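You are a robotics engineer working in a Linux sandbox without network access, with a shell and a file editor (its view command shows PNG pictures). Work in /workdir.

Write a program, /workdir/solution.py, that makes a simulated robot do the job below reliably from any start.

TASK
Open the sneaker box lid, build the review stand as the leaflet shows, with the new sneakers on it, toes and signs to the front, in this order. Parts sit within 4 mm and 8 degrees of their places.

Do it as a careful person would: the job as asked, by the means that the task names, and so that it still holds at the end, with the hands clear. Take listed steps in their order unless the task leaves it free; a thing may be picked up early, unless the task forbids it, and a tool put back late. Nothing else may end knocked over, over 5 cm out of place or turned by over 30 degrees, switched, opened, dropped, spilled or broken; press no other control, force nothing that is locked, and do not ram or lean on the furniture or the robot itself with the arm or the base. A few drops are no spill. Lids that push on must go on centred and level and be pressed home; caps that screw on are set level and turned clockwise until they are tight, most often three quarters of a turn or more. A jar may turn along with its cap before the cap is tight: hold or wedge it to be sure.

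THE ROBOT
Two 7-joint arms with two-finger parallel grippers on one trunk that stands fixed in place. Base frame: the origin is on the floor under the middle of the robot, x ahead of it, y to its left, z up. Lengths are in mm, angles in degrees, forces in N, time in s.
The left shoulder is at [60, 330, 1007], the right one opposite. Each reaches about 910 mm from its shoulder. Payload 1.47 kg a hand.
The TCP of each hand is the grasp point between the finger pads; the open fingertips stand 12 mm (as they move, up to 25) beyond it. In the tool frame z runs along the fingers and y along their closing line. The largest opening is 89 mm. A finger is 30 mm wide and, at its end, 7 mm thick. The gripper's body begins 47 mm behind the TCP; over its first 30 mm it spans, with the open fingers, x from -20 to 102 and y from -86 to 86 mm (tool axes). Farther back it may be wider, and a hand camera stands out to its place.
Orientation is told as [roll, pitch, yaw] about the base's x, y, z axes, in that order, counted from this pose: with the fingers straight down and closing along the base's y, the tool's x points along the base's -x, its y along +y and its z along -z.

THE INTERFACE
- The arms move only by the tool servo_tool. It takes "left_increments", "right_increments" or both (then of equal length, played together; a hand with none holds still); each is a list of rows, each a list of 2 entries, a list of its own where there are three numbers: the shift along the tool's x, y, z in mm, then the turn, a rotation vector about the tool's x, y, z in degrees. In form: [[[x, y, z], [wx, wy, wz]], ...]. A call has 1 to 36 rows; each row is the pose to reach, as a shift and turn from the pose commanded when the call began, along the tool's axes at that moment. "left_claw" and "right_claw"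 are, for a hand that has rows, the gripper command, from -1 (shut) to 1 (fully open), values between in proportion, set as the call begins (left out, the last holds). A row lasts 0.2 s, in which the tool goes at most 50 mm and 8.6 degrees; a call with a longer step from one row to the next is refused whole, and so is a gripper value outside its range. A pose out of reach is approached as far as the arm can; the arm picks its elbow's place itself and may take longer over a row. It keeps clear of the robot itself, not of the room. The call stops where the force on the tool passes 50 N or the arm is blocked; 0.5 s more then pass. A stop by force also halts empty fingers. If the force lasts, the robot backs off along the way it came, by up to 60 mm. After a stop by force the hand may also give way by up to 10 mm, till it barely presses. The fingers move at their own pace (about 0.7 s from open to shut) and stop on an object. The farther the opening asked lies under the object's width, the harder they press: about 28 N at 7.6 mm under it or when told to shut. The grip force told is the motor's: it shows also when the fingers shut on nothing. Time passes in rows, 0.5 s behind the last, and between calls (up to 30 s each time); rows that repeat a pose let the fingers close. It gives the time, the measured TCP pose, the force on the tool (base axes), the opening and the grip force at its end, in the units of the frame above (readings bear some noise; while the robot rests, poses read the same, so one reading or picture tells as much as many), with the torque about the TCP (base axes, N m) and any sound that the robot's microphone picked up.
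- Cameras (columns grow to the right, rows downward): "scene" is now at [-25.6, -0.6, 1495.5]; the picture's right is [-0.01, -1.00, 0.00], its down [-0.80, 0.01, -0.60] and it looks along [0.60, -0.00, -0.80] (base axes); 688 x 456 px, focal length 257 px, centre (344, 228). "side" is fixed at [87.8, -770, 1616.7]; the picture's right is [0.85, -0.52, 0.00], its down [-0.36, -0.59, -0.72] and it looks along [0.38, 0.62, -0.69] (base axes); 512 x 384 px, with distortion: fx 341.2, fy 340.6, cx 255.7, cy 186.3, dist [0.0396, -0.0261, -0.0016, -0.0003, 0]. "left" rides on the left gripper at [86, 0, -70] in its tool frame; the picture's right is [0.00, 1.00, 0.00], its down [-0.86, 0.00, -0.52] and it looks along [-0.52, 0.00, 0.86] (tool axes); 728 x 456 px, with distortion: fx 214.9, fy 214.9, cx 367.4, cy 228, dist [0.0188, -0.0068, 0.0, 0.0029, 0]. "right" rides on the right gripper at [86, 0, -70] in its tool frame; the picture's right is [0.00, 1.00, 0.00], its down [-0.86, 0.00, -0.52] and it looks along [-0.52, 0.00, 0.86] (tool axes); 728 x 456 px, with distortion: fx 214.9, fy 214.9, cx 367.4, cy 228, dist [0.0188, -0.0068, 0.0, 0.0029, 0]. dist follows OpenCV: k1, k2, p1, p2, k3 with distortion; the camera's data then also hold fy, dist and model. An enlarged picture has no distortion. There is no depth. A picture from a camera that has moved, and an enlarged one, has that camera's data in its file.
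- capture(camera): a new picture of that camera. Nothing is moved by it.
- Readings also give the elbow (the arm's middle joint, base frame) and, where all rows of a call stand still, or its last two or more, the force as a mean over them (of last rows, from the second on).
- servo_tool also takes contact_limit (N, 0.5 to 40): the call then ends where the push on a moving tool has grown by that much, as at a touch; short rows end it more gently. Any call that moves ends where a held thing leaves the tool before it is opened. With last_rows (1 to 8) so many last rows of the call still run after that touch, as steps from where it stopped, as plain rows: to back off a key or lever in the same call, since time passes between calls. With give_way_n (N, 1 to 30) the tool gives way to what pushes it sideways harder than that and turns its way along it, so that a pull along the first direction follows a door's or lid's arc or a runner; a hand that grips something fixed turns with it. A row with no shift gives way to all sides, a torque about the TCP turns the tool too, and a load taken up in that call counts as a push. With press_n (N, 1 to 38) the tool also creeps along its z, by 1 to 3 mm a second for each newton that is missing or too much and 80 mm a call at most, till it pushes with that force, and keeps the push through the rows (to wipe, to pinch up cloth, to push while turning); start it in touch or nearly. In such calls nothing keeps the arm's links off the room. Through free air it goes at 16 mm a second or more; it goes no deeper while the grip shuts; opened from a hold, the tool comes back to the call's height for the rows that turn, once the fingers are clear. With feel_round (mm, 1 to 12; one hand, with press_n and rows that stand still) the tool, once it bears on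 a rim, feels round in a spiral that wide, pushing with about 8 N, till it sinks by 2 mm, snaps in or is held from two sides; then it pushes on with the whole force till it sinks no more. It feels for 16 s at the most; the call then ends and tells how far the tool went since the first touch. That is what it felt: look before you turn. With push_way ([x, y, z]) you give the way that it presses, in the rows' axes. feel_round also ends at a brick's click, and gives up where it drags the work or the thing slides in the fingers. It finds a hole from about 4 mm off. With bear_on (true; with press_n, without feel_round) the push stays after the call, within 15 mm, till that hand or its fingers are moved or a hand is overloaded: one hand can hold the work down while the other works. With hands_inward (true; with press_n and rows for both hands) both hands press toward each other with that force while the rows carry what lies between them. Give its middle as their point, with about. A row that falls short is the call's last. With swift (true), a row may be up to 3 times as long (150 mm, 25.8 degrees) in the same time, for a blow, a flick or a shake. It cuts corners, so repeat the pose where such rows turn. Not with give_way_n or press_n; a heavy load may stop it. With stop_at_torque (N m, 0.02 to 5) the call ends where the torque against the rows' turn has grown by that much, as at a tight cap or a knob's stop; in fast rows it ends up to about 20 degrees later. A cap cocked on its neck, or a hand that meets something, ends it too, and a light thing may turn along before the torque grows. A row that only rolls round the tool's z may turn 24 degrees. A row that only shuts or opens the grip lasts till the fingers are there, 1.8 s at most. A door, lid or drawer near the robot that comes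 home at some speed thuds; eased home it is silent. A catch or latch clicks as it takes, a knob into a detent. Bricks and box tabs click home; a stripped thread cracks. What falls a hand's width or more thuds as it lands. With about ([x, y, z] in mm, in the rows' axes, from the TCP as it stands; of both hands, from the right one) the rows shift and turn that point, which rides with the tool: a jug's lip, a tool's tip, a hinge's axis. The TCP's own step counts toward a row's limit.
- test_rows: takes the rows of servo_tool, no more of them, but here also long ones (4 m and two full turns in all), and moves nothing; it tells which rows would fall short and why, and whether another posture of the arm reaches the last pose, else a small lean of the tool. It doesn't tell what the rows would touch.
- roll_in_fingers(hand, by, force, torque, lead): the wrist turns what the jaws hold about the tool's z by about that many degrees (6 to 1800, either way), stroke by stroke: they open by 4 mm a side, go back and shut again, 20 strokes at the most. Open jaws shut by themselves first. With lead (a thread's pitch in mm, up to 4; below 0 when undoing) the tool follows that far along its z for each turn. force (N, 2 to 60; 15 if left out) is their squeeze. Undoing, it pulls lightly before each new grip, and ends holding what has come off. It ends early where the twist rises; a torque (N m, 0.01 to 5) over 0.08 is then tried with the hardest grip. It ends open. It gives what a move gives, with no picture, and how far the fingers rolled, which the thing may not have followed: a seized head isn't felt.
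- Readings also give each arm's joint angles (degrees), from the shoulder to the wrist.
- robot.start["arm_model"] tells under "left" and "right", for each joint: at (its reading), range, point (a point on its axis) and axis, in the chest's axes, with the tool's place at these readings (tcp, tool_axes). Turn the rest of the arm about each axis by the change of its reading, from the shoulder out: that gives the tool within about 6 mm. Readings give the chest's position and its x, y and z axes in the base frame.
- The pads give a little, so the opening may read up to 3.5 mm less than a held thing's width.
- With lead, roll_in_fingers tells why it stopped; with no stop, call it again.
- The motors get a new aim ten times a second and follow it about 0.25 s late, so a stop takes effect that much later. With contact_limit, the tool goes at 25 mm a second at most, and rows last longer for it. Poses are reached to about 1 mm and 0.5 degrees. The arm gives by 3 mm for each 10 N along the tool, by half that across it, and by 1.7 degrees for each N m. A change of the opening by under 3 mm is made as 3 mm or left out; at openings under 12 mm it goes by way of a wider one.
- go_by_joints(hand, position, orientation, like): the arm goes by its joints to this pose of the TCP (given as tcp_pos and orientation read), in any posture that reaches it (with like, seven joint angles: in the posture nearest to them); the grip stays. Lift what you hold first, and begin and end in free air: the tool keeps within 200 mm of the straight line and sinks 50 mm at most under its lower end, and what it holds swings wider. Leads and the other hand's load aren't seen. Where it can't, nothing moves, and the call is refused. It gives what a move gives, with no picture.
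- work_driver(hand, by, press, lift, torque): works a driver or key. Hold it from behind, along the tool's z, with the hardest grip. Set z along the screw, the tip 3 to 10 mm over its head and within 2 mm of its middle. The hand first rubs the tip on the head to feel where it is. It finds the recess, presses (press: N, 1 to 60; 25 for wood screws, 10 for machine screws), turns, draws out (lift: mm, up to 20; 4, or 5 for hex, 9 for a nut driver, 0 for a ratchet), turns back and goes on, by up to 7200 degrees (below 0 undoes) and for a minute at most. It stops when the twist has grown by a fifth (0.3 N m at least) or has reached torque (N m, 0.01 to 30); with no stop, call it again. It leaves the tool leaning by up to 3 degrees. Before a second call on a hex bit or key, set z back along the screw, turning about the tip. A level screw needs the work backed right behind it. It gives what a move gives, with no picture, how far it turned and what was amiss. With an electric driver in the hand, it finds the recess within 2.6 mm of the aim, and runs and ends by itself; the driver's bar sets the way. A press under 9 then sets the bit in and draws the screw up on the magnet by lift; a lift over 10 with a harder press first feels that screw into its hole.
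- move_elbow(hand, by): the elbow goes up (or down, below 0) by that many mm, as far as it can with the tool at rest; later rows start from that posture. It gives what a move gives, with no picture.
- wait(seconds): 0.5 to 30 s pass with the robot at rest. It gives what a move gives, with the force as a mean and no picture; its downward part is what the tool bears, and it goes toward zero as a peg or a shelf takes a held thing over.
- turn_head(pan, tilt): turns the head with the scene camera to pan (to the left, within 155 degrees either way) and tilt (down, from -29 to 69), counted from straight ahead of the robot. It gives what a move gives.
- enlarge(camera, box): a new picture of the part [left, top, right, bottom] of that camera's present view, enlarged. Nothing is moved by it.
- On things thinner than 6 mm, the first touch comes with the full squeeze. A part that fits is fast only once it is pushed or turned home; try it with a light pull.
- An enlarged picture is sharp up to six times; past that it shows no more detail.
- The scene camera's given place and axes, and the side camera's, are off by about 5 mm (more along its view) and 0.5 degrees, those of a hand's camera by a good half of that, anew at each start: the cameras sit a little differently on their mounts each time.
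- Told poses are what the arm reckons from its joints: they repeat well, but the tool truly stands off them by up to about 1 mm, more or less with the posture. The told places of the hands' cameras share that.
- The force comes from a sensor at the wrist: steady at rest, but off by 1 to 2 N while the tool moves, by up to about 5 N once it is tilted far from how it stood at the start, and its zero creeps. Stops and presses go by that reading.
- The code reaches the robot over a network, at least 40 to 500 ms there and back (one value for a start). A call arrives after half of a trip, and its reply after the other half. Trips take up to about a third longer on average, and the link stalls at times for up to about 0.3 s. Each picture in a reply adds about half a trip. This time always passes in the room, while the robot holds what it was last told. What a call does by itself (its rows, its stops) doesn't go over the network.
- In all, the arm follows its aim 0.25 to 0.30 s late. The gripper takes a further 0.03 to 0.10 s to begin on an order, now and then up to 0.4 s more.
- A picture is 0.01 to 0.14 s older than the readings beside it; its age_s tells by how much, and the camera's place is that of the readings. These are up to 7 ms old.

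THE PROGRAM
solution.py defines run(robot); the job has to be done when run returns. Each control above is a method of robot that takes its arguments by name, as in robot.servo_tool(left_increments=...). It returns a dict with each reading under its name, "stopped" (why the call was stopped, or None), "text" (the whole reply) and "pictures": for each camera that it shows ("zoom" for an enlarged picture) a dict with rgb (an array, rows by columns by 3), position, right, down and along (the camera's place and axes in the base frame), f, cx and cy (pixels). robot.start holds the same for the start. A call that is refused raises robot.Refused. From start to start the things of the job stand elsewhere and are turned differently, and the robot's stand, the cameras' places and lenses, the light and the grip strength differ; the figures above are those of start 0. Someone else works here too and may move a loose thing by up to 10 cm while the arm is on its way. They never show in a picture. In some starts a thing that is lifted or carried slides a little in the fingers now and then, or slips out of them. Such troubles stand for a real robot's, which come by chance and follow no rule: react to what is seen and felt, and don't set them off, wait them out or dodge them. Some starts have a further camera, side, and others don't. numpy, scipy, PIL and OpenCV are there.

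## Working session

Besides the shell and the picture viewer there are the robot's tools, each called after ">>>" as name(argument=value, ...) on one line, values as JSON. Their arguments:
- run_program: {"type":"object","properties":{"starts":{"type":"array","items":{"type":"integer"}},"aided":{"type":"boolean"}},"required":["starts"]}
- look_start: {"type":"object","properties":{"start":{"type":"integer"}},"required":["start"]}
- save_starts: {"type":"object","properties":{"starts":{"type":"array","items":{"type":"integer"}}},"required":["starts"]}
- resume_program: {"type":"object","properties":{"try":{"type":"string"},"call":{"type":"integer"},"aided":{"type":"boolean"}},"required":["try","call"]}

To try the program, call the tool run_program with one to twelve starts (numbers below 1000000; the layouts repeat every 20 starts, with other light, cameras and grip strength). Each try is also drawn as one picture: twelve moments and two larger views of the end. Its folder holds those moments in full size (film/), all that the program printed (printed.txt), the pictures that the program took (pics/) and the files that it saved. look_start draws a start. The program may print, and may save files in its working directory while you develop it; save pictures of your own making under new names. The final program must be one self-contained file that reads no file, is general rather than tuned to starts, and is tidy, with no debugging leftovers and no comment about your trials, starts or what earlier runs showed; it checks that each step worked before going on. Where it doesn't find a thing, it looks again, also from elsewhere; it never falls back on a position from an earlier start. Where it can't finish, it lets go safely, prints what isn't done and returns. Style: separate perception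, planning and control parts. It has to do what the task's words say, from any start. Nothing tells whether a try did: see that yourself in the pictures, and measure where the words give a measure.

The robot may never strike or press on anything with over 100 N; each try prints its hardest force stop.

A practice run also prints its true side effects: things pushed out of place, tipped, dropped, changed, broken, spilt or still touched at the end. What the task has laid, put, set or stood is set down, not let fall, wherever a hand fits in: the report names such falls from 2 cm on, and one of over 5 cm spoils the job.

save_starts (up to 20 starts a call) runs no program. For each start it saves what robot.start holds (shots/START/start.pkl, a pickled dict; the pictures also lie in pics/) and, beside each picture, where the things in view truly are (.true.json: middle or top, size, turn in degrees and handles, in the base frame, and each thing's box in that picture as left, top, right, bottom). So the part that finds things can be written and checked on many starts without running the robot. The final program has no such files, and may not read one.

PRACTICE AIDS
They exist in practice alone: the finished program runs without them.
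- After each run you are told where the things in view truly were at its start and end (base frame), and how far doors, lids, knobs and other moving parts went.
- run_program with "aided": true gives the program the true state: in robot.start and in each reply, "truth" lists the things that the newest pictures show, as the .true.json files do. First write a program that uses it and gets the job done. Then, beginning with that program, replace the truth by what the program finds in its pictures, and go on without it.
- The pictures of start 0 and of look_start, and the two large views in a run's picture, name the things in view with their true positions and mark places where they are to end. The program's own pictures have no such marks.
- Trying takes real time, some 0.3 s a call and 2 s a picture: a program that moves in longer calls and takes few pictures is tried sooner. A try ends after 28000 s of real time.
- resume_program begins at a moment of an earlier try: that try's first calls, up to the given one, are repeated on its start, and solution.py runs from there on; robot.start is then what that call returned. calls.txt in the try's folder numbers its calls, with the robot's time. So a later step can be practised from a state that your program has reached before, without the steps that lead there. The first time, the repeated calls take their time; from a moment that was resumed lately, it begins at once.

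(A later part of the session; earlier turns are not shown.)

```bash
cd /workdir && cat src/d_search.py
```

```text
# ======================================================================================
# Perception: the search for things, and what is known of them
# ======================================================================================

class Evidence:
    """What a view tells at a coarse grain: edges by their direction, and likeness to a kind's colours.

    What the robot or a known thing covers, and what lies outside the picture, tells nothing.
    """

    WAYS, UNKNOWN = 12, 0.3

    def __init__(self, view, kind, place, grain, known):
        self.view, self.kind = view, kind
        self.shrink = min(1.0, 2.5 / (grain * view.scale(place)))
        self.grain = max(grain * view.scale(place) * self.shrink, 1.5)
        level = cv2.resize(view.level, None, fx=self.shrink, fy=self.shrink, interpolation=cv2.INTER_AREA)
        self.size = np.array(level.shape[1::-1])
        covered = self.covered(known)
        self.layers = np.concatenate([self.edges(level, covered), likeness(level, kind.colours)[None]])
        self.layers[:-1, covered] = np.maximum(self.layers[:-1, covered], self.UNKNOWN)
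        self.layers[-1, covered] = 0.6
        self.busy = self.layers[:-1].max(0) * ~covered

    def pixels(self, points):
        return (self.view.project(points) + 0.5) * self.shrink - 0.5

    def covered(self, known):
        mask = np.zeros(self.size[::-1], np.uint8)
        for shape, frame in [(thing.kind.shape, thing.frame) for thing in known if thing.kind not in BELOW] + self.view.own:
            for corners in filter(len, (self.view.in_front(apply(frame, solid.corners)) for solid in shape.solids)):
                cv2.fillConvexPoly(mask, cv2.convexHull(self.pixels(corners).astype(np.int32)), 1)
        for thing in known:
            if thing.kind in BELOW:
                shape = thing.kind.shape
                shown = self.view.shows(apply(thing.frame, shape.points))
                ends = [self.pixels(apply(thing.frame, (shape.points + side * shape.ways)[shown])) for side in (-4, 4)]
                cv2.polylines(mask, list(np.stack(ends, 1).round().astype(np.int32)), False, 1)
        mask = cv2.dilate(mask, np.ones((int(self.grain) + 2,) * 2, np.uint8))
        mask[[0, -1]] = mask[:, [0, -1]] = 1
        return mask > 0

    def edges(self, level, covered):
        slope_x, slope_y = (cv2.Sobel(level, cv2.CV_32F, *order, scale=0.125) for order in ((1, 0), (0, 1)))
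        plain, crossed = (slope_x ** 2 - slope_y ** 2).sum(-1), 2 * (slope_x * slope_y).sum(-1)
        strength, angle = np.hypot(plain, crossed) ** 0.5, np.arctan2(crossed, plain) / 2
        here = np.stack(np.meshgrid(*(np.arange(count) for count in self.size)), -1)
        step = np.stack([np.cos(angle), np.sin(angle)], -1)
        crest = strength >= np.maximum(self.view.read(strength, here + step), self.view.read(strength, here - step))
        strength = (crest & ~covered) * strength ** 3 / (strength ** 3 + (1.5 * Trace.FAINT) ** 3)
        disc = cv2.getStructuringElement(cv2.MORPH_ELLIPSE, (2 * round(0.8 * self.grain) + 1,) * 2)
        layers = np.array([cv2.GaussianBlur(cv2.dilate(strength * np.cos(angle - k * np.pi / self.WAYS) ** 12, disc),
                                            (0, 0), 0.4 * self.grain) for k in range(self.WAYS)])
        return np.maximum(layers - 0.7 * layers.min(0), 0)

    def lookup(self, layer, places, offsets):
        """The layers' values at the offsets from each place."""
        frame = self.view.frame
        local = (((places - frame[:3, 3]) @ frame[:3, :3]).astype(np.float32).T[:, :, None]
                 + (offsets @ frame[:3, :3]).astype(np.float32).T[:, None])
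        scale = np.float32(self.view.focal * self.shrink) / np.maximum(local[2], 1)
        column, row = (np.clip(local[k] * scale + np.float32((self.view.centre[k] + 0.5) * self.shrink),
                               0, self.size[k] - 1).astype(np.int32) for k in (0, 1))
        return self.layers.ravel()[(layer * self.size[1] + row) * self.size[0] + column]

    def promising(self, places, rest):
        """Which places show edges and the right colour nearby, or can't be seen."""
        middle = apply(rest, self.kind.shape.middle)
        span = 2 * int(0.4 * self.kind.shape.radius * self.view.scale(places.mean(0)) * self.shrink) + 3
        tint = cv2.blur(self.layers[-1], (span // 2 + 1,) * 2)
        busy = cv2.dilate(np.maximum(self.busy, self.layers[:-1].min(0) >= self.UNKNOWN), np.ones((span, span)))
        return self.view.read(((tint > 0.25) & (busy > 0.4)).astype(np.float32), self.pixels(places + middle)[:, None])[:, 0] > 0.5

    def votes(self, places, frame):
        """For the shape, posed by the frame over each place: edge support, its weight, and colour."""
        shape, there = self.kind.shape, shifted(frame, places.mean(0))
        eye = apply(inverse(there), self.view.eye)
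        points, ways = shape.lines_from(eye, 150)
        runs = self.view.project(apply(there, points + ways)) - self.view.project(apply(there, points))
        lengths = np.linalg.norm(runs, axis=1) / self.view.scale(there[:3, 3])
        layers = np.round(np.arctan2(runs[:, 0], -runs[:, 1]) * self.WAYS / np.pi).astype(np.int32) % self.WAYS
        skin = self.kind.skin[::len(self.kind.skin) // 60 + 1]
        inner = shape.middle + 0.85 * (skin[~shape.blocks(eye, skin, -shape.sunk)] - shape.middle)
        return (self.lookup(layers, places, apply(frame, points)) @ lengths, lengths.sum(),
                self.lookup(self.WAYS, places, apply(frame, inner)).mean(1))


def search(evidence, kind, places, rest, headings):
    """The likeliest poses of a thing that rests in this way on one of the places, with their scores."""
    if kind is not BOARD:
        places = places[np.mean([one.promising(places, rest) for one in evidence], axis=0) > 0.7]
    tiles = np.unique(places[:, :2] // max(120, 2 * kind.shape.radius), axis=0, return_inverse=True)[1].ravel()
    found = []
    for tile in (places[tiles == k] for k in set(tiles)):
        for frame in (pose(rotation=rz(angle)) @ rest for angle in headings):
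            support, weight, tint = (np.sum(column, axis=0) for column in zip(*(one.votes(tile, frame) for one in evidence)))
            scores = support / (weight + 1) * np.minimum(0.2 + tint / len(evidence), 1)
            for _ in range(3):
                found.append((scores.max(), shifted(frame, tile[scores.argmax()])))
                scores[np.linalg.norm(tile - tile[scores.argmax()], axis=1) < 0.5 * kind.shape.radius] = 0
    return found


def ink_seen(views, kind, frame, screens):
    """Above zero where the views show print on the kind's patch of ink, below zero where they show none."""
    points, total = apply(frame, kind.ink), 0.0
    for view in views:
        facing = unit(view.eye - points[0]) @ -frame[:3, 0]
        shown = points[view.shows(points, screens)]
        if facing > 0.2 and len(shown) > len(points) / 2:
            brightness = view.read(view.level, view.project(shown)[None])[0, :, 1]
            total += facing * (min(np.ptp(np.percentile(brightness, [12, 85])), 0.7) - 0.3)
    return total


def facing(views, kind, frame, screens, loyalty=0.0):
    """Of the poses with the same outline, the one whose print lies where the views show it."""
    if kind.ink is None:
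        return frame
    merits = [ink_seen(views, kind, frame @ like, screens) - loyalty * (k > 0) for k, like in enumerate(kind.likes)]
    return frame @ kind.likes[np.argmax(merits)]


BELOW = (TABLE, CLUTTER, MAT, RACK, BASE, OPEN_BOX)
SLIPS = [pose(7 * EZ), pose(rotation=ry(8)), pose(rotation=ry(-8))]


class World:
    """The things that have been found, and where they are."""

    SURE, LEAST, FAINT = 0.6, 0.42, 0.35

    def __init__(self, things=()):
        self.things = list(things)

    def add(self, kind, frame):
        self.things.append(Thing(kind, frame))
        return self.things[-1]

    def remove(self, thing):
        self.things = self.others(thing)
        for carrier in self.things:
            carrier.riders = [rider for rider in carrier.riders if rider is not thing]

    def of(self, kind):
        return [thing for thing in self.things if thing.kind is kind]

    def others(self, *skipped):
        return [thing for thing in self.things if thing not in skipped]

    def screens(self, *skipped):
        return [(thing.kind.shape, thing.frame) for thing in self.others(*skipped)
                if thing.kind not in (TABLE, CLUTTER, MAT)]

    def floor(self, spots):
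        """The spots, each lifted to the top that a thing would stand on there."""
        places = np.c_[spots, np.full(len(spots), np.nan)]
        for thing in self.things:
            if thing.kind in FLOORS:
                slab = thing.kind.shape.solids[0]
                top = thing.frame[2, 3] + slab.corners[:, 2].max()
                over = slab.distance(apply(inverse(thing.frame), np.c_[spots, np.full(len(spots), top - 1)])) < 0
                places[over, 2] = np.fmax(places[over, 2], top)
        return places[~np.isnan(places[:, 2])]

    def bears(self, kind, frame):
        """Whether one level top lies under all of a thing in this pose."""
        corners = apply(frame, kind.shape.corners)
        under = self.floor(corners[:, :2])
        return len(under) == len(corners) and np.all(np.abs(under[:, 2] - corners[:, 2].min()) < 1)

    def candidates(self, views, kind, places, grain, rests, headings=None):
        """The best few poses of a search that differ from each other."""
        evidence = [Evidence(view, kind, places.mean(0), grain, self.things) for view in views]
        found = []
        for rest in rests:
            upright = [same for same in kind.twins + kind.likes[1:] if np.allclose(rest[2, :3] @ same[:3, :3], rest[2, :3])]
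            reach = np.linalg.norm(apply(rest, kind.shape.corners)[:, :2], axis=1).max()
            span = 360 / len(upright)
            turns = np.linspace(0, span, int(span / min(np.degrees(1.8 * grain / reach), 15)) + 1, endpoint=False)
            found += search(evidence, kind, places, rest, turns if headings is None else headings)
        chosen = []
        for _, frame in sorted(found, key=lambda pair: -pair[0])[:300]:
            if len(chosen) < 16 and not any(self.alike(kind, frame, other, 4 * grain, 25) for other in chosen):
                chosen.append(frame)
        return chosen

    @staticmethod
    def alike(kind, first, second, distance, angle):
        centre = pose(kind.shape.middle)
        return any(np.all(np.array(apart(first @ twin @ centre, second @ centre)) < (distance, angle))
                   for twin in kind.twins)

    def settle(self, views, kind, frame, skipped=(), reach=4.0, tipping=False):
        """The best pose near a guess: as it rests there or, where the pictures differ, tipped."""
        screens = self.screens(*skipped)
        best = best_fit(fit_kind(views, kind, frame, screens, FLAT, width) for width in (reach, 1.8))
        if not tipping or best.score > self.SURE + 0.05:
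            return best

        def lowest(frame):
            return apply(frame, kind.shape.corners)[:, 2].min()

        corners = apply(best.frame, kind.shape.corners)
        axes = np.linalg.svd((corners - corners.mean(0)) * [1, 1, 0], full_matrices=False)[2][:2]
        starts = [best.frame] + [turned(best.frame, turn(angle * axis), corners.mean(0)) for angle in (6, -6, 14, -14) for axis in axes]
        fits = [fit_kind(views, kind, raised(start, lowest(frame) - lowest(start)), screens, TIPPED, reach + 1.5) for start in starts]
        return plainer_fit(best, best_fit([best] + [fit for fit in fits if lowest(fit.frame) > lowest(frame) - 4]))

    def is_free(self, kind, frame):
        """Whether no known part lies where this one would."""
        core = kind.shape.middle + 0.6 * (kind.skin - kind.shape.middle)
        return clearance(apply(frame, core), [thing for thing in self.things if thing.kind.grips], 1) > 0

    def homes(self, kind):
        """The poses in which the rack can hold a part."""
        return [rack.frame @ pose((*spot, 0)) for rack in self.of(RACK) for spot in HOMES.get(kind, ())]

    def fits(self, views, kind, places, rests, headings=None, tipping=False):
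        """The fits of a search that differ from each other, the best first."""
        grain = float(np.clip(kind.shape.radius / 28, 3, 7))
        starts = self.candidates(views, kind, places, grain, rests, headings)[:16 if kind in PARTS else 4] + self.homes(kind)
        fits = sorted((self.settle(views, kind, frame, reach=grain + 1, tipping=tipping and k < 4).loosened()
                       for k, frame in enumerate(starts)), key=lambda fit: -fit.score)
        return [fit for k, fit in enumerate(fits) if not any(self.alike(kind, fit.frame, other.frame, 6, 15) for other in fits[:k])]

    def find_pair(self, views, places):
        """Adds both sneakers, if the views show two, and tells the feet apart by their lines; gives how many show."""
        pair = []
        for fit in self.fits(views, SHOES[0], places, SHOES[0].rests[:1]):
            if len(pair) < 2 and fit.score > self.LEAST and all(apart(fit.frame, other)[0] > 60 for other in pair):
                pair.append(fit.frame)
        if len(pair) == 2:
            def merit(fits):
                as_worn = apply(inverse(fits[0].frame), fits[1].frame[:3, 3])[1] < 0
                return fits[0].score + fits[1].score + 0.04 * as_worn

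            orders = [[self.settle(views, kind, frame) for kind, frame in zip(SHOES, order)] for order in (pair, pair[::-1])]
            for kind, fit in zip(SHOES, max(orders, key=merit)):
                self.add(kind, fit.frame)
        return len(pair)

    def fit_held(self, views, kind, tool, hold):
        """A part's pose in the tool's frame. It can slide and swing between the pads; a sneaker also squashes."""
        def fit(spread, reach, start=np.eye(4)):
            return fit_kind(views, kind, tool @ start @ hold, self.screens(), spread, reach, basis=tool)

        if kind in SHOES:
            squashes = [np.diag([1, share, 1, 1]) for share in (0.84, 0.855, 0.87, 0.885, 0.9, 0.93, 0.96, 1)]
            fits = {fit((3, 1.5, 3, 3, 5, 3), reach, squash): squash for squash in squashes for reach in (2, 5)}
            best = best_fit(fits)
            squash = fits[best]
            if best.score < self.SURE - 0.1:
                best = best_fit([best] + [fit((5, 1.5, 5, 3, 8, 3), 5, start @ squash) for start in SLIPS])
            best.frame = best.frame @ inverse(hold) @ inverse(squash) @ hold
        else:
            slid = best_fit(fit((4, 0.3, 4, 0.3, 5, 0.3), reach, start) for start in [np.eye(4)] + SLIPS for reach in (2, 5))
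            best = plainer_fit(fit((0.2, 0.1, 0.1, 0.1, 0.3, 0.1), 1.5), slid)
        return inverse(tool) @ best.frame if best.score > self.FAINT else None

    def track(self, views, thing, span=0, least=LEAST):
        """Measures a thing anew on its level, and looks for it within the span if it isn't plainly there; tells whether it was seen."""
        kind = thing.kind
        best = self.settle(views, kind, thing.frame, [thing])
        if span and best.loosened().score < self.SURE:
            places = thing.frame[:3, 3] + grid(*[np.arange(-span, span + 1, kind.shape.radius / 35)] * 2, [0])
            rivals = World(self.others(thing, *thing.riders)).fits(views, kind, places, [np.eye(4)], heading(thing.frame) + np.arange(-40, 41, 4))
            best = plainer_fit(best.loosened(), best_fit([best] + rivals))
        if best.score > least:
            thing.move(best.frame)
        return best.score > least

    def confirm(self, views, thing):
        """Measures a large thing that should hardly have moved, and of which little may show; tells whether it was seen."""
        best = fit_kind(views, thing.kind, thing.frame, self.screens(thing), NUDGED, 3)
        if best.count >= 100:
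            best = plainer_fit(best, self.settle(views, thing.kind, thing.frame, [thing]))
        seen = best.count >= 40 and best.score > self.LEAST + 0.05
        if seen:
            thing.move(best.frame)
        return seen

    def track_seated(self, views, thing, seat, play):
        """Measures a part that should sit in a seat, within this play; tells whether it was seen."""
        kind, screens = thing.kind, self.screens(thing)
        seated = best_fit(fit_kind(views, kind, seat, screens, play, reach, basis=seat) for reach in (2, 4))
        free = best_fit(fit_kind(views, kind, thing.frame, screens, (5, 5, 5, 4, 4, 4), reach) for reach in (2, 6))
        best = plainer_fit(seated, free)
        if best.score > self.FAINT:
            thing.frame = facing(views, kind, best.frame, screens, 0.15)
        return best.score > self.FAINT

    def tie(self, view, thing):
        """Corrects the camera of this one view by a thing whose pose is known; tells whether it shows there."""
        mounts, view.mounts = view.mounts, dict(view.mounts)
        fit = fit_kind([view], thing.kind, thing.frame, self.screens(thing), FIXED, 3, [view.camera])
        if fit.count < 40 or fit.score < self.LEAST:
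            view.mounts = mounts
        return view.mounts is not mounts
```

```bash
cd /workdir && cat src/f_planning.py
```

```text
# ======================================================================================
# Planning: reach, clearance, grasps and routes
# ======================================================================================

SIDES = ("right", "left")
DOWN = np.diag([1.0, -1.0, -1.0])


def hand_axes(yaw, tilt=0.0):
    """The camera's side points toward yaw, and the fingers lean that way by tilt."""
    return rz(yaw) @ ry(-tilt) @ DOWN


def backed_off(tool, distance):
    """The tool's pose after it has gone up this far, square to the line along which it shuts."""
    return shifted(tool, distance * unit(EZ - tool[2, 1] * tool[:3, 1]))


def hover(thing, tool):
    """The tool's pose above a part, with the fingertips higher than it."""
    return backed_off(tool, max(60, thing.corners[:, 2].max() - tool[2, 3] + 50))


class Arm:
    """The kinematics of one arm, for many poses at once."""

    RADIUS, WRIST = 54, 247

    def __init__(self, model, chest):
        self.zero, self.limits = np.array(model["at"]), np.array(model["range"])
        self.points = apply(chest, model["point"])
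        self.axes = unit(np.array(model["axis"]) @ chest[:3, :3].T)
        self.tool = chest @ pose(model["tcp"], np.transpose(model["tool_axes"]))
        self.shoulder = self.points[0]

    def chain(self, joints):
        """The joints' points and axes and the tool's pose."""
        angles = np.radians(joints - self.zero)[:, :, None, None]
        frames = np.tile(np.eye(4), (len(joints), 1, 1))
        points, axes = [], []
        for k, (point, axis) in enumerate(zip(self.points, self.axes)):
            points.append(frames[:, :3, :3] @ point + frames[:, :3, 3])
            axes.append(frames[:, :3, :3] @ axis)
            cross = np.cross(np.eye(3), axis)
            rotation = np.eye(3) + np.sin(angles[:, k]) * cross + (1 - np.cos(angles[:, k])) * (cross @ cross)
            frames[:, :3, 3] += (frames[:, :3, :3] @ (point - rotation @ point)[..., None])[..., 0]
            frames[:, :3, :3] = frames[:, :3, :3] @ rotation
        return np.stack(points, 1), np.stack(axes, 1), frames @ self.tool

    def shape(self, joints):
        """Blocks around the limbs."""
        points, cube = self.chain(joints[None])[0][0, [0, 2, 3, 5, 6]], grid(*[(-self.RADIUS, self.RADIUS)] * 3)
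        return Shape([Solid(np.vstack([start + cube, end + cube])) for start, end in zip(points, points[1:])], lines=[])

    def bearing(self, position):
        offset = position - self.shoulder
        return np.degrees(np.arctan2(offset[..., 1], offset[..., 0]))

    def solve(self, tools):
        """Joint angles with the elbow up, and the strain of each posture (infinite where out of reach)."""
        tools = np.asarray(tools)
        joints = np.tile([0.0, 15, 0, 90, 0, 60, 0], (len(tools), 1))
        joints[:, 0] = self.bearing(tools[:, :3, 3] - self.WRIST * tools[:, :3, 2]) * self.axes[0, 2]
        _, axes, reached = self.chain(joints)
        rest = reached[:, :3, :3].transpose(0, 2, 1) @ tools[:, :3, :3]
        roll = np.arctan2(rest[:, 1, 0] - rest[:, 0, 1], rest[:, 0, 0] + rest[:, 1, 1])
        joints[:, 6] = np.degrees(roll) * np.sum(axes[:, 6] * reached[:, :3, 2], axis=1)
        for _ in range(24):
            points, axes, reached = self.chain(joints)
            twist = Rotation.from_matrix(tools[:, :3, :3] @ reached[:, :3, :3].transpose(0, 2, 1)).as_rotvec()
            error = np.c_[(tools[:, :3, 3] - reached[:, :3, 3]) / 300, twist]
            slopes = np.concatenate([np.cross(axes, reached[:, None, :3, 3] - points) / 300, axes], 2)
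            wish = -np.radians(joints) * [0, 0, 0.5, 0, 0.08, 0, 0]
            error_left = error - (wish[:, None] @ slopes)[:, 0]
            matrix = slopes.transpose(0, 2, 1) @ slopes + 0.001 * np.eye(6)
            step = wish + (slopes @ np.linalg.solve(matrix, error_left[..., None]))[..., 0]
            joints += np.degrees(step / np.maximum(np.abs(step).max(1, keepdims=True) / 0.35, 1))
            joints[:, 3] = np.maximum(joints[:, 3], 30)
        joints[:, 6] = wrap(joints[:, 6])
        room = np.minimum(joints - self.limits[:, 0], self.limits[:, 1] - joints).min(1)
        strain = (np.maximum(65 - joints[:, 3], 0) * 0.8 + np.maximum(45 - room, 0) * 0.6
                  + np.maximum(25 - joints[:, 5], 0) * 0.4 + np.maximum(np.abs(joints[:, 4]) - 60, 0) * 0.8)
        fine = (np.abs(error).max(1) < 0.006) & (room > 14) & (joints[:, 3] > 38) & (np.abs(joints[:, 4]) < 105)
        return joints, np.where(fine, strain, np.inf)

    def strain_among(self, tools, things):
        """As solve, but a posture whose forearm comes near a thing counts as out of reach."""
        joints, strain = self.solve(tools)
        points = self.chain(joints)[0]
        forearm = np.stack([points[:, 5] + share * (points[:, 3] - points[:, 5]) for share in (0, 0.2, 0.4)], 1)
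        room = distances(forearm.reshape(-1, 3), things, self.RADIUS + 20).reshape(-1, 3).min(1) - self.RADIUS
        return joints, np.where(room > 6, strain + 20 - room, np.inf)

    def can_run(self, path, things):
        """Whether the joints get through the poses without a jump; the poses at both ends are taken on trust."""
        joints, strain = self.strain_among(path, things)
        return np.all(strain[1:-1] < np.inf) and np.abs(np.diff(joints[strain < np.inf], axis=0)).max(initial=0) < 45


class Grasp:
    """The tool's pose in a part's frame, with the part's width and the opening to come and go with."""

    def __init__(self, tool, width, dislike=0.0, play=18):
        self.tool, self.width, self.dislike = tool, width, dislike
        self.opening = min(round(width) + play, 88)


def pinched_area(kind, tool, width):
    """How much of the part lies between the pads, in square millimetres."""
    pad = grid(np.arange(-14, 15, 2), [0], fingertip(width) - np.arange(1, 30, 2))
    return 4 * np.sum(kind.shape.distance(apply(tool, pad)) < 0)


@functools.cache
def grasps_of(kind):
    """All grasps of a kind of part, with shallower ones for when it lies on its side."""
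    grasps, lying = [], [rest @ twin for rest in kind.rests[1:] for twin in kind.twins]
    lying = [rest for k, rest in enumerate(lying) if not any(np.allclose(rest[2], other[2]) for other in lying[:k])]
    for grip in kind.grips:
        angles = range(0, 360, 15) if grip.way_in is None else [grip.way_in]
        for angle, side, depth in itertools.product(angles, (1, -1), grip.depths):
            approach = turn(angle * grip.axis) @ unit(grip.axis[2] * grip.axis - EZ)
            axes = np.c_[np.cross(side * grip.axis, approach), side * grip.axis, approach]
            tool = pose(grip.point - (fingertip(grip.width) - depth) * approach, axes)
            grasp = Grasp(tool, grip.width, grip.dislike + 0.6 * (max(grip.depths) - depth))
            points = apply(tool, hand_points(grasp.opening))
            if grip.way_in is not None or kind.shape.distance(points).min() > 3:
                grasps.append(grasp)
                for rest in lying if depth == min(grip.depths) else ():
                    lift = 3.5 - apply(rest, points)[:, 2].min()
                    shallow = shifted(tool, lift * rest[2, :3])
                    area = pinched_area(kind, shallow, grip.width) if lift > 0 and approach @ rest[2, :3] < -0.6 else 0
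                    if area > 40:
                        grasps.append(Grasp(shallow, grip.width, grip.dislike + 1500 / area, play=10))
    return grasps


Move = collections.namedtuple("Move", "cost thing side grasp place")


def cheapest(moves):
    return min(filter(None, moves), key=lambda move: move.cost, default=None)


class Planner:
    """Chooses grasps, places, viewpoints and routes among the things that the world holds."""

    STEEPEST, MARGINS = 76, (2.5, 0.5, -2.0)

    def __init__(self, arms, world):
        self.arms, self.world, self.dice = arms, world, np.random.default_rng(0)
        self.banned, self.margin, self.working = set(), self.MARGINS[0], None

    def reach_costs(self, side, tools, things):
        """The cost of working at each pose and a little above it."""
        tools, arm = np.array(tools).reshape(-1, 4, 4), self.arms[side]
        tilts = np.degrees(np.arccos(np.clip(-tools[:, 2, 2], -1, 1)))
        wrists = tools[:, :3, 3] - arm.WRIST * tools[:, :3, 2]
        chosen = np.flatnonzero((tilts < self.STEEPEST) & (np.linalg.norm(wrists - arm.shoulder, axis=1) < 725))
        costs = np.full(len(tools), np.inf)
        if len(chosen):
            above = tools[chosen] + pose(55 * EZ) - np.eye(4)
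            strain = arm.strain_among(np.vstack([tools[chosen], above]), things)[1]
            costs[chosen] = strain.reshape(2, -1).max(0) + 0.25 * tilts[chosen]
        return costs

    def crowding(self, grasp, frame, things):
        """The cost of the hand's nearness to things as it comes down on a part in this pose, shuts and opens."""
        tool = frame @ grasp.tool
        points = np.vstack([swept(hand_points(grasp.opening), [backed_off(tool, z) for z in (0, 20, 45)]),
                            apply(tool, hand_points(round(grasp.width)))])
        room = clearance(points, things, 10)
        return np.inf if room < self.margin else 0.4 * (10 - room) ** 2

    def picks(self, thing, things):
        """The ways to take a part as it stands, as moves without a place."""
        crowding, moves = functools.cache(lambda grasp: self.crowding(grasp, thing.frame, things)), []
        for side in SIDES:
            grasps = [grasp for grasp in grasps_of(thing.kind) if (side, grasp) not in self.banned]
            costs = self.reach_costs(side, [thing.frame @ grasp.tool for grasp in grasps], things) + 6 * (side != self.working)
            moves += [Move(cost + grasp.dislike + crowding(grasp), thing, side, grasp, None)
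                      for cost, grasp in zip(costs, grasps) if cost < np.inf and crowding(grasp) < np.inf]
        return moves

    def transfer(self, picks, places, things):
        """The best move that begins with one of the picks and ends at one of the places."""
        options = []
        for side in SIDES:
            moves = [pick._replace(place=place @ twin) for pick in picks if pick.side == side
                     for place in places for twin in pick.thing.kind.twins]
            costs = self.reach_costs(side, [move.place @ move.grasp.tool for move in moves], things)
            options += [move._replace(cost=move.cost + cost) for move, cost in zip(moves, costs) if cost < np.inf]
        best, least = None, np.inf
        for move in sorted(options, key=lambda option: option.cost):
            if move.cost < least:
                cost = move.cost + self.crowding(move.grasp, move.place, things)
                if cost < least:
                    best, least = move._replace(cost=cost), cost
        return best

    def stages(self, kind, things):
        """Free places where a part can wait: for each roomy spot and each way of resting, its poses there."""
        mat, base = (self.world.of(floor)[0].frame for floor in (MAT, BASE))
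        standing = [thing for thing in things if thing.kind not in (TABLE, MAT, BASE)]
        parts = [thing for thing in standing if thing.kind is not RACK]
        yield [home for home in self.world.homes(kind) if clearance(apply(home, kind.skin), parts) > 8]
        spots = np.vstack([apply(mat, grid(range(-130, 131, 20), range(-590, 200, 20), [0])), apply(base, [(32, 0, 0)])])
        spots = self.world.floor(spots[:, :2])
        to_rims = np.linalg.norm(spots[:, None, :2] - apply(base, BASE.shape.points)[:, :2], axis=2).min(1)
        merits = (np.minimum(distances(spots + 15 * EZ, standing, 90), to_rims + 15)
                  - 0.08 * np.abs(np.linalg.norm(spots - self.arms["right"].shoulder, axis=1) - 560))
        for _ in range(5):
            spot = spots[merits.argmax()]
            merits[np.linalg.norm(spots - spot, axis=1) < 70] = -np.inf
            for rest in kind.steady:
                frames = [pose(spot, rz(angle)) @ rest for angle in range(0, 360, 30)]
                yield [frame for frame in frames
                       if self.world.bears(kind, frame) and clearance(apply(frame, kind.skin), standing) > 10]

    def set_aside(self, picks, things):
        """A move to any place where the part can wait."""
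        stages = self.stages(picks[0].thing.kind, things) if picks else []
        return next(filter(None, (self.transfer(picks, frames, things) for frames in stages)), None)

    def regrasp(self, picks, place, things):
        """A move to a stage from which another grasp gets the part to the place, or which at least rights it a little."""
        if not picks or not self.picks(Thing(picks[0].thing.kind, place), things):
            return None
        thing, righting = picks[0].thing, []
        for frames in self.stages(thing.kind, things):
            firsts = sorted(filter(None, (self.transfer(picks, [frame], things) for frame in frames)), key=lambda move: move.cost)
            seconds = (self.transfer(self.picks(Thing(thing.kind, move.place), things), [place], things) for move in firsts)
            pairs = (first._replace(cost=first.cost + second.cost) for first, second in zip(firsts, seconds) if second)
            best = cheapest(itertools.islice(pairs, 4))
            if best:
                return best
            righting += [move for move in firsts if lean(move.place) < lean(thing.frame) - 40]
        return cheapest(righting)

    def unblock(self, thing, loose):
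        """A move that takes a neighbour out of the hand's way to the part."""
        neighbours = [other for other in loose if other is not thing]
        options = []
        for pick in self.picks(thing, self.world.others(*loose)):
            blockers = [other for other in neighbours if self.crowding(pick.grasp, thing.frame, [other]) == np.inf]
            options.append((pick.cost + 30 * len(blockers), pick, blockers))
        for _, pick, blockers in sorted((option for option in options if option[2]), key=lambda option: option[0])[:6]:
            room = Thing(Kind("room for the hand", hand_shape(pick.grasp.opening)), thing.frame @ pick.grasp.tool)
            moves = [self.set_aside(self.picks(other, self.world.others(other)), self.world.others(other) + [room])
                     for other in blockers]
            if any(moves):
                return cheapest(moves)
        return None

    def next_move(self, choices, place, loose):
        """The first move toward getting one of the parts to the place, and whether it gets it there."""
        for self.margin in self.MARGINS:
            starts = [(self.picks(thing, self.world.others(thing)), self.world.others(thing)) for thing in choices]
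            direct = cheapest(self.transfer(picks, [place], things) for picks, things in starts)
            move = (direct or cheapest(self.regrasp(picks, place, things) for picks, things in starts)
                    or cheapest(self.unblock(thing, loose) for thing in choices))
            if move:
                return move, move is direct
        return None, False

    def lid_stroke(self, box):
        """The side, and the poses in which one finger hooks under the lid's rim and leads it over the hinge."""
        def tool(angle, out, up, along_hinge, slant):
            axes = rx(55 - 0.8 * max(0, angle - 40)) @ DOWN @ ry(slant)
            tip = HINGE + along_hinge * EX + rx(-angle) @ [0, -out, up]
            return box.frame @ pose(tip - axes @ [-14 * np.sign(slant), LID_GAP / 2, fingertip(LID_GAP)], axes)

        stations = [(0, 250, -46), (0, 213.5, -46), (0, 215, 9)] + [(angle, 208, -46) for angle in range(15, 161, 5)]
        options = []
        for side, along_hinge, slant in itertools.product(SIDES, (-40, -70, -100), (0, 12, 24)):
            path = [tool(*station, along_hinge, slant) for station in stations]
            strain = self.arms[side].strain_among(path + [raised(path[0], 80)], self.world.others(box))[1].max()
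            room = clearance(swept(hand_points(LID_GAP), path[:3]), self.world.others(box), 10)
            options.append((strain + 0.6 * slant - 0.1 * along_hinge + 5 * (10 - room), side, path))
        return min(options, key=lambda option: option[0])[1:]

    def base_way(self, base):
        """Poses through which the base comes to face the front within easy reach; none if it stands so."""
        board, things = self.world.of(MAT)[0].frame, [thing for thing in self.world.others(base, *base.riders) if thing.kind not in (TABLE, MAT)]
        farthest, askew = max(565, board[0, 3] - 45), wrap(heading(base.frame) - heading(board))
        if abs(askew) < 10 and base.frame[0, 3] < farthest + 12:
            return []
        outline, options = along(rounded(130, 120, 12, 12), 15)[0], []
        turns = [angle for angle in (-askew, 360 * np.sign(askew) - askew) if abs(angle) < 200]
        for spot, angle in itertools.product(grid(board[0, 3] + np.arange(-50, 41, 10), base.frame[1, 3] + np.arange(-70, 71, 10)), turns):
            there = pose((*spot, base.frame[2, 3]), base.frame[:3, :3])
            spins = [turned(there, rz(part), there[:3, 3]) for part in np.linspace(0, angle, int(abs(angle) / 10) + 2)]
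            corners = [base.frame] + spins + [shifted(spins[-1], min(farthest - spot[0], 0) * EX)]
            room = clearance(swept(outline, corners), things, 16)
            length = np.linalg.norm(spot - base.frame[:2, 3]) + max(spot[0] - farthest, 0)
            options.append((0.1 * length + 0.02 * abs(angle) + 0.2 * (16 - room) ** 2, corners))
        return evenly(min(options, key=lambda option: option[0])[1], 4, 2)

    def base_stroke(self, base, handle, way):
        """The pick of the handle, a part in the base, that leads the base farthest, and how many poses it gets through."""
        things, seat, options = self.world.others(handle, base), inverse(base.frame) @ handle.frame, []
        stations = list(range(0, len(way) - 1, 5)) + [len(way) - 1]
        for pick in self.picks(handle, self.world.others(handle)):
            if pick.grasp.width < 10 and pick.grasp.dislike == 0:
                tools = [way[k] @ seat @ pick.grasp.tool for k in stations]
                joints, strain = self.arms[pick.side].strain_among(tools, things)
                fine = ((strain < 30) & (np.abs(np.diff(joints[:, 6], prepend=joints[0, 6])) < 60)
                        & [clearance(apply(tool, hand_points(pick.grasp.opening)), things) > 2 for tool in tools])
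                count = np.cumprod(fine).sum()
                if count > 1:
                    options.append((0.3 * (pick.cost + strain[:count].max()) - stations[count - 1], pick, stations[count - 1] + 1))
        return min(options, key=lambda option: option[0], default=(0, None, 0))[1:]

    def viewpoint(self, side, target, distance, twist, tilt, points):
        """A free pose, near the wished twist and tilt, from which the hand's camera looks at the target."""
        arm, options = self.arms[side], grid((distance, distance + 50, distance + 100), range(-90, 91, 15), range(0, 56, 5))
        axes = [hand_axes(arm.bearing(target), option[2]) @ rz(option[1]) for option in options]
        tools = [pose(target - one @ (CAMERA + option[0] * SIGHT), one) for option, one in zip(options, axes)]
        costs = arm.strain_among(tools, self.world.things)[1] + np.abs(options - (distance, twist, tilt)) @ (0.15, 0.3, 0.5)
        return next((tools[k] for k in np.argsort(costs) if costs[k] < np.inf
                     and clearance(apply(tools[k], points), self.world.things, 31) > 30), None)

    def leg(self, side, start, goal, step):
        """Poses on a straight line; the hand rolls the way that its last joint can follow."""
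        ends, arm = [], self.arms[side]
        for frame in (start, goal):
            axes = frame[:3, :3] @ DOWN
            yaw = np.degrees(np.arctan2(axes[1, 0] - axes[0, 1], axes[0, 0] + axes[1, 1]))
            bearing = arm.bearing(frame[:3, 3] - arm.WRIST * frame[:3, 2])
            ends.append(np.r_[frame[:3, 3], bearing + wrap(yaw - bearing), turn_vector(rz(-yaw) @ axes)])
        change = ends[1] - ends[0]
        if apart(start, goal)[1] < 20:
            change[3] = wrap(change[3])
        count = int(max(np.linalg.norm(change[:3]) / step, np.linalg.norm(change[3:]) / 7.5)) + 1
        values = ends[0] + np.outer(np.arange(1, count + 1) / count, change)
        return [pose(value[:3], rz(value[3]) @ turn(value[4:]) @ DOWN) for value in values]

    def route(self, side, start, goal, points):
        """Poses from start to goal that keep the points, given in the tool's frame, clear of all things.

        The hand goes up, across and down where that is free, and else by a detour.
        """
        things, arm = self.world.things, self.arms[side]
        tight = min(clearance(apply(frame, points), things, 18) for frame in (start, goal)) - 2
        needed = tight if np.all(np.array(apart(start, goal)) < 12) else 16
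        inward = unit((arm.shoulder - (start[:3, 3] + goal[:3, 3]) / 2) * [1, 1, 0])
        rises = range(-30 * int(abs(start[2, 3] - goal[2, 3]) / 30), 241, 30)
        for rise, pull in sorted(itertools.product(rises, (0, 90)), key=lambda pair: abs(pair[0]) + 1.5 * pair[1]):
            level = max(start[2, 3], goal[2, 3]) + rise
            first, last = (raised(frame, max(level - frame[2, 3], 0)) for frame in (start, goal))
            across = self.leg(side, first, last, 40)
            bulge = pull * np.sin(np.pi * np.arange(1, len(across) + 1) / len(across))
            across = [shifted(frame, amount * inward) for frame, amount in zip(across, bulge)]
            path = evenly([start, first] + across + [goal], 40)
            if (arm.can_run(path, things) and clearance(swept(points, path), things, 18) > tight
                    and clearance(swept(points, evenly([first] + across, 20)), things, 18) > needed):
                return path
        return self.detour(side, start, goal, points)

    def way_points(self, side, start, goal):
        """Poses within reach: both ends, the columns above them, and random ones about the line between them."""
        arm, line = self.arms[side], [start] * 8 + self.leg(side, start, goal, 20) + [goal] * 8
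        frames = [raised(end, height) for end in (start, goal) for height in range(20, 221, 20)]
        for k in self.dice.integers(len(line), size=700):
            frame = shifted(line[k], self.dice.choice((40, 110)) * (self.dice.normal(size=3) + EZ))
            outward = rz(arm.bearing(frame[:3, 3])) @ -EY * self.dice.choice((0, 0, 12, 25))
            frames.append(turned(frame, turn(outward), frame[:3, 3]))
        strain = arm.strain_among(frames, self.world.things)[1]
        return [start, goal] + [frame for frame, value in zip(frames, strain) if value < 45]

    def detour(self, side, start, goal, points):
        """The shortest free way through a net of way points; its legs are tested only as they come into question."""
        things, arm = self.world.things, self.arms[side]
        frames = np.array(self.way_points(side, start, goal))
        rooms = np.array([clearance(apply(frame, points), things, 20) for frame in frames])
        over_end = np.any([np.all(frames[:, :2, 3] == end[:2, 3], axis=1) for end in (start, goal)], axis=0)
        frames, rooms = frames[over_end | (rooms > 14)], rooms[over_end | (rooms > 14)]
        marks = (frames[:, :3, 3:] + 150 * frames[:, :3, :3]).reshape(-1, 9)
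        lengths = np.linalg.norm(marks[:, None] - marks, axis=2) / 3 ** 0.5
        costs = np.where(lengths < 170, lengths * (1 + 0.06 * (20 - np.minimum(rooms[:, None], rooms))) + 20, np.inf)

        @functools.cache
        def free_leg(first, second):
            leg = self.leg(side, frames[first], frames[second], 16)
            needed = min(rooms[first], rooms[second], 14) - 2
            if arm.can_run([frames[first]] + leg, things) and clearance(swept(points, leg), things, 14) > needed:
                return leg + leg[-1:]
            costs[first, second] = costs[second, first] = np.inf
            return None

        for _ in range(300):
            onward, chain = dijkstra(costs, indices=1, return_predecessors=True)[1], [0]
            while chain[-1] > 1 or len(chain) == 1:
                chain.append(onward[chain[-1]])
            if chain[-1] != 1:
                break
            legs = [free_leg(*pair) for pair in zip(chain, chain[1:])]
            if all(legs):
                return sum(legs, [])
        return None
```

```bash
cd /workdir && cat src/g_control.py
```

```text
# ======================================================================================
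# Control: the hands
# ======================================================================================

TOOL_AT_ZERO = np.diag([-1.0, 1.0, -1.0])


class Trouble(Exception):
    """A step did not go as it should."""


class Hopeless(Exception):
    """Trying again won't help."""


class Link:
    """The robot, with its newest readings."""

    def __init__(self, robot):
        self.robot, self.readings = robot, dict(robot.start)

    def call(self, name, **arguments):
        try:
            reply = getattr(self.robot, name)(**arguments)
        except self.robot.Refused as refusal:
            raise Trouble(f"the robot refused: {refusal}") from refusal
        self.readings.update({key: value for key, value in reply.items() if key != "pictures"})
        return reply


class Hand:
    """One arm with its gripper. The load is the part that it holds, the hold that part's pose in the tool's frame."""

    def __init__(self, link, side):
        self.link, self.side = link, side
        chest = pose(link.readings["chest position"], np.transpose(link.readings["chest axes"]))
        self.arm = Arm(link.readings["arm_model"][side], chest)
        self.home = pose((400, np.copysign(400, self.arm.shoulder[1]), 1120), hand_axes(0))
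        self.load = self.hold = self.grasp = None

    def reading(self, name):
        return np.array(self.link.readings[f"{self.side}_{name}"], float)

    @property
    def frame(self):
        axes = Rotation.from_euler("xyz", self.reading("orientation"), degrees=True).as_matrix()
        return pose(self.reading("tcp_pos"), axes @ TOOL_AT_ZERO)

    @property
    def gap(self):
        return float(np.clip(self.reading("finger_gap"), 0, FULL_GAP))

    def points(self, gap=None):
        """Points on the hand, as it is and at another opening, and on its load."""
        gaps = {round(self.gap), round(self.gap if gap is None else gap)}
        return np.vstack([hand_points(one) for one in gaps] + ([apply(self.hold, self.load.kind.skin)] if self.load else []))

    def grips(self, width):
        return max(width - 4.5, 1.2) < self.gap < width + 4

    def rows(self, path):
        back, rows, last = inverse(self.frame), [], np.zeros(3)
        for frame in path:
            twist = turn_vector(back @ frame)
            last = min(twist, twist - 360 * unit(twist), key=lambda option: np.linalg.norm(option - last))
            rows.append([(back @ frame)[:3, 3].tolist(), last.tolist()])
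        return {f"{self.side}_increments": rows}

    def play(self, path, gap=None, **options):
        """Runs through the poses; tells why the arm stopped, if it did."""
        if gap is not None:
            options[f"{self.side}_claw"] = float(np.clip(2 * gap / FULL_GAP - 1, -1, 1))
        while path:
            path = evenly([self.frame, path[0]], 49, 8.4) + path[1:]
            stopped = self.link.call("servo_tool", **self.rows(path[:36]), **options)["stopped"]
            if self.load and not self.grips(self.grasp.width):
                raise Trouble(f"the {self.load.kind.name} slipped out")
            if stopped:
                return stopped
            path = path[36:]
        return None

    def slide(self, goal, step=30.0, **options):
        return self.play(evenly([self.frame, goal], step) + [goal], **options)

    def travel(self, path, gap=None):
        """Runs through free air and settles on the last pose."""
        stopped = self.play(path + path[-1:], gap)
        if not stopped and np.any(np.array(apart(self.frame, path[-1])) > (0.8, 0.5)):
            stopped = self.slide(path[-1])
        if stopped or np.any(np.array(apart(self.frame, path[-1])) > (4, 3)):
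            raise Trouble(f"the {self.side} hand did not arrive: {stopped or 'out of reach'}")

    def can_follow(self, path):
        sparse = path[:-1][::len(path) // 35 + 1] + path[-1:]
        return not self.link.call("test_rows", **self.rows(sparse)).get(f"{self.side} hand would fall short")

    def unwind(self):
        """Goes home by the joints, into the plain posture there, if the robot finds a way."""
        joints = self.arm.solve([self.home])[0][0]
        if np.abs(joints - self.reading("joint angles")).max() > 20:
            orientation = Rotation.from_matrix(self.home[:3, :3] @ TOOL_AT_ZERO).as_euler("xyz", degrees=True)
            with contextlib.suppress(Trouble):
                self.link.call("go_by_joints", hand=self.side, position=self.home[:3, 3].tolist(),
                               orientation=orientation.tolist(), like=joints.tolist())

    def set_gap(self, gap):
        self.play([self.frame], gap)

    def pinch(self, tool, width):
        """Comes down with open fingers and shuts them on a part."""
        self.travel(evenly([self.frame, backed_off(tool, 40)], 20))
        self.slide(tool, 5, contact_limit=5)
        if apart(self.frame, tool)[0] > 2.5:
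            raise Trouble("the fingers met something on their way down")
        self.set_gap(0)
        if not self.grips(width):
            raise Trouble(f"the fingers shut to {self.gap:.0f} mm instead of {width:.0f}")

    def let_down(self, goal, depth):
        """Lowers the load until it stands, in a hole of this depth; tells how far above the goal that is."""
        def push():
            last, height = np.inf, self.frame[2, 3] - goal[2, 3]
            while 2.5 < height < last - 0.7:
                self.slide(raised(self.frame, -3 - height), 2, contact_limit=6)
                last, height = height, self.frame[2, 3] - goal[2, 3]
            return height

        self.travel(evenly([self.frame, raised(goal, depth + 5)], 8))
        if not depth:
            self.slide(raised(goal, -10), 2, contact_limit=5)
        elif push() > depth - 5:
            self.play([self.frame] * 12, press_n=8, push_way=(-self.frame[2, :3]).tolist(), feel_round=5)
            push()
        return self.frame[2, 3] - goal[2, 3]

    def let_go(self):
        """Opens the fingers; gives back the part, in the pose that it had in them."""
        thing, self.load = self.load, None
        thing.frame = self.frame @ self.hold
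        self.set_gap(self.grasp.opening)
        return thing


class Body:
    """Both arms: one works while the other waits at its side."""

    def __init__(self, hands, planner):
        self.hands, self.planner = hands, planner

    def park(self, side):
        hand = self.hands[side]
        path = self.planner.route(side, hand.frame, hand.home, hand.points())
        if path and hand.can_follow(path):
            hand.travel(path)
        else:
            hand.slide(raised(hand.frame, max(1080 - hand.frame[2, 3], 0)))
        hand.unwind()
        self.planner.working = None

    def go(self, side, goal, gap=None, onward=()):
        """Takes a hand to a pose, in a posture from which it can go on through the onward poses."""
        hand = self.hands[side]
        if self.planner.working not in (None, side):
            self.park(self.planner.working)
        for _ in range(2):
            path = self.planner.route(side, hand.frame, goal, hand.points(gap))
            if path and hand.can_follow(path + list(onward)):
                self.planner.working = side
                hand.travel(path, gap)
                return hand
            self.park(side)
        raise Trouble(f"the {side} hand finds no way")
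```

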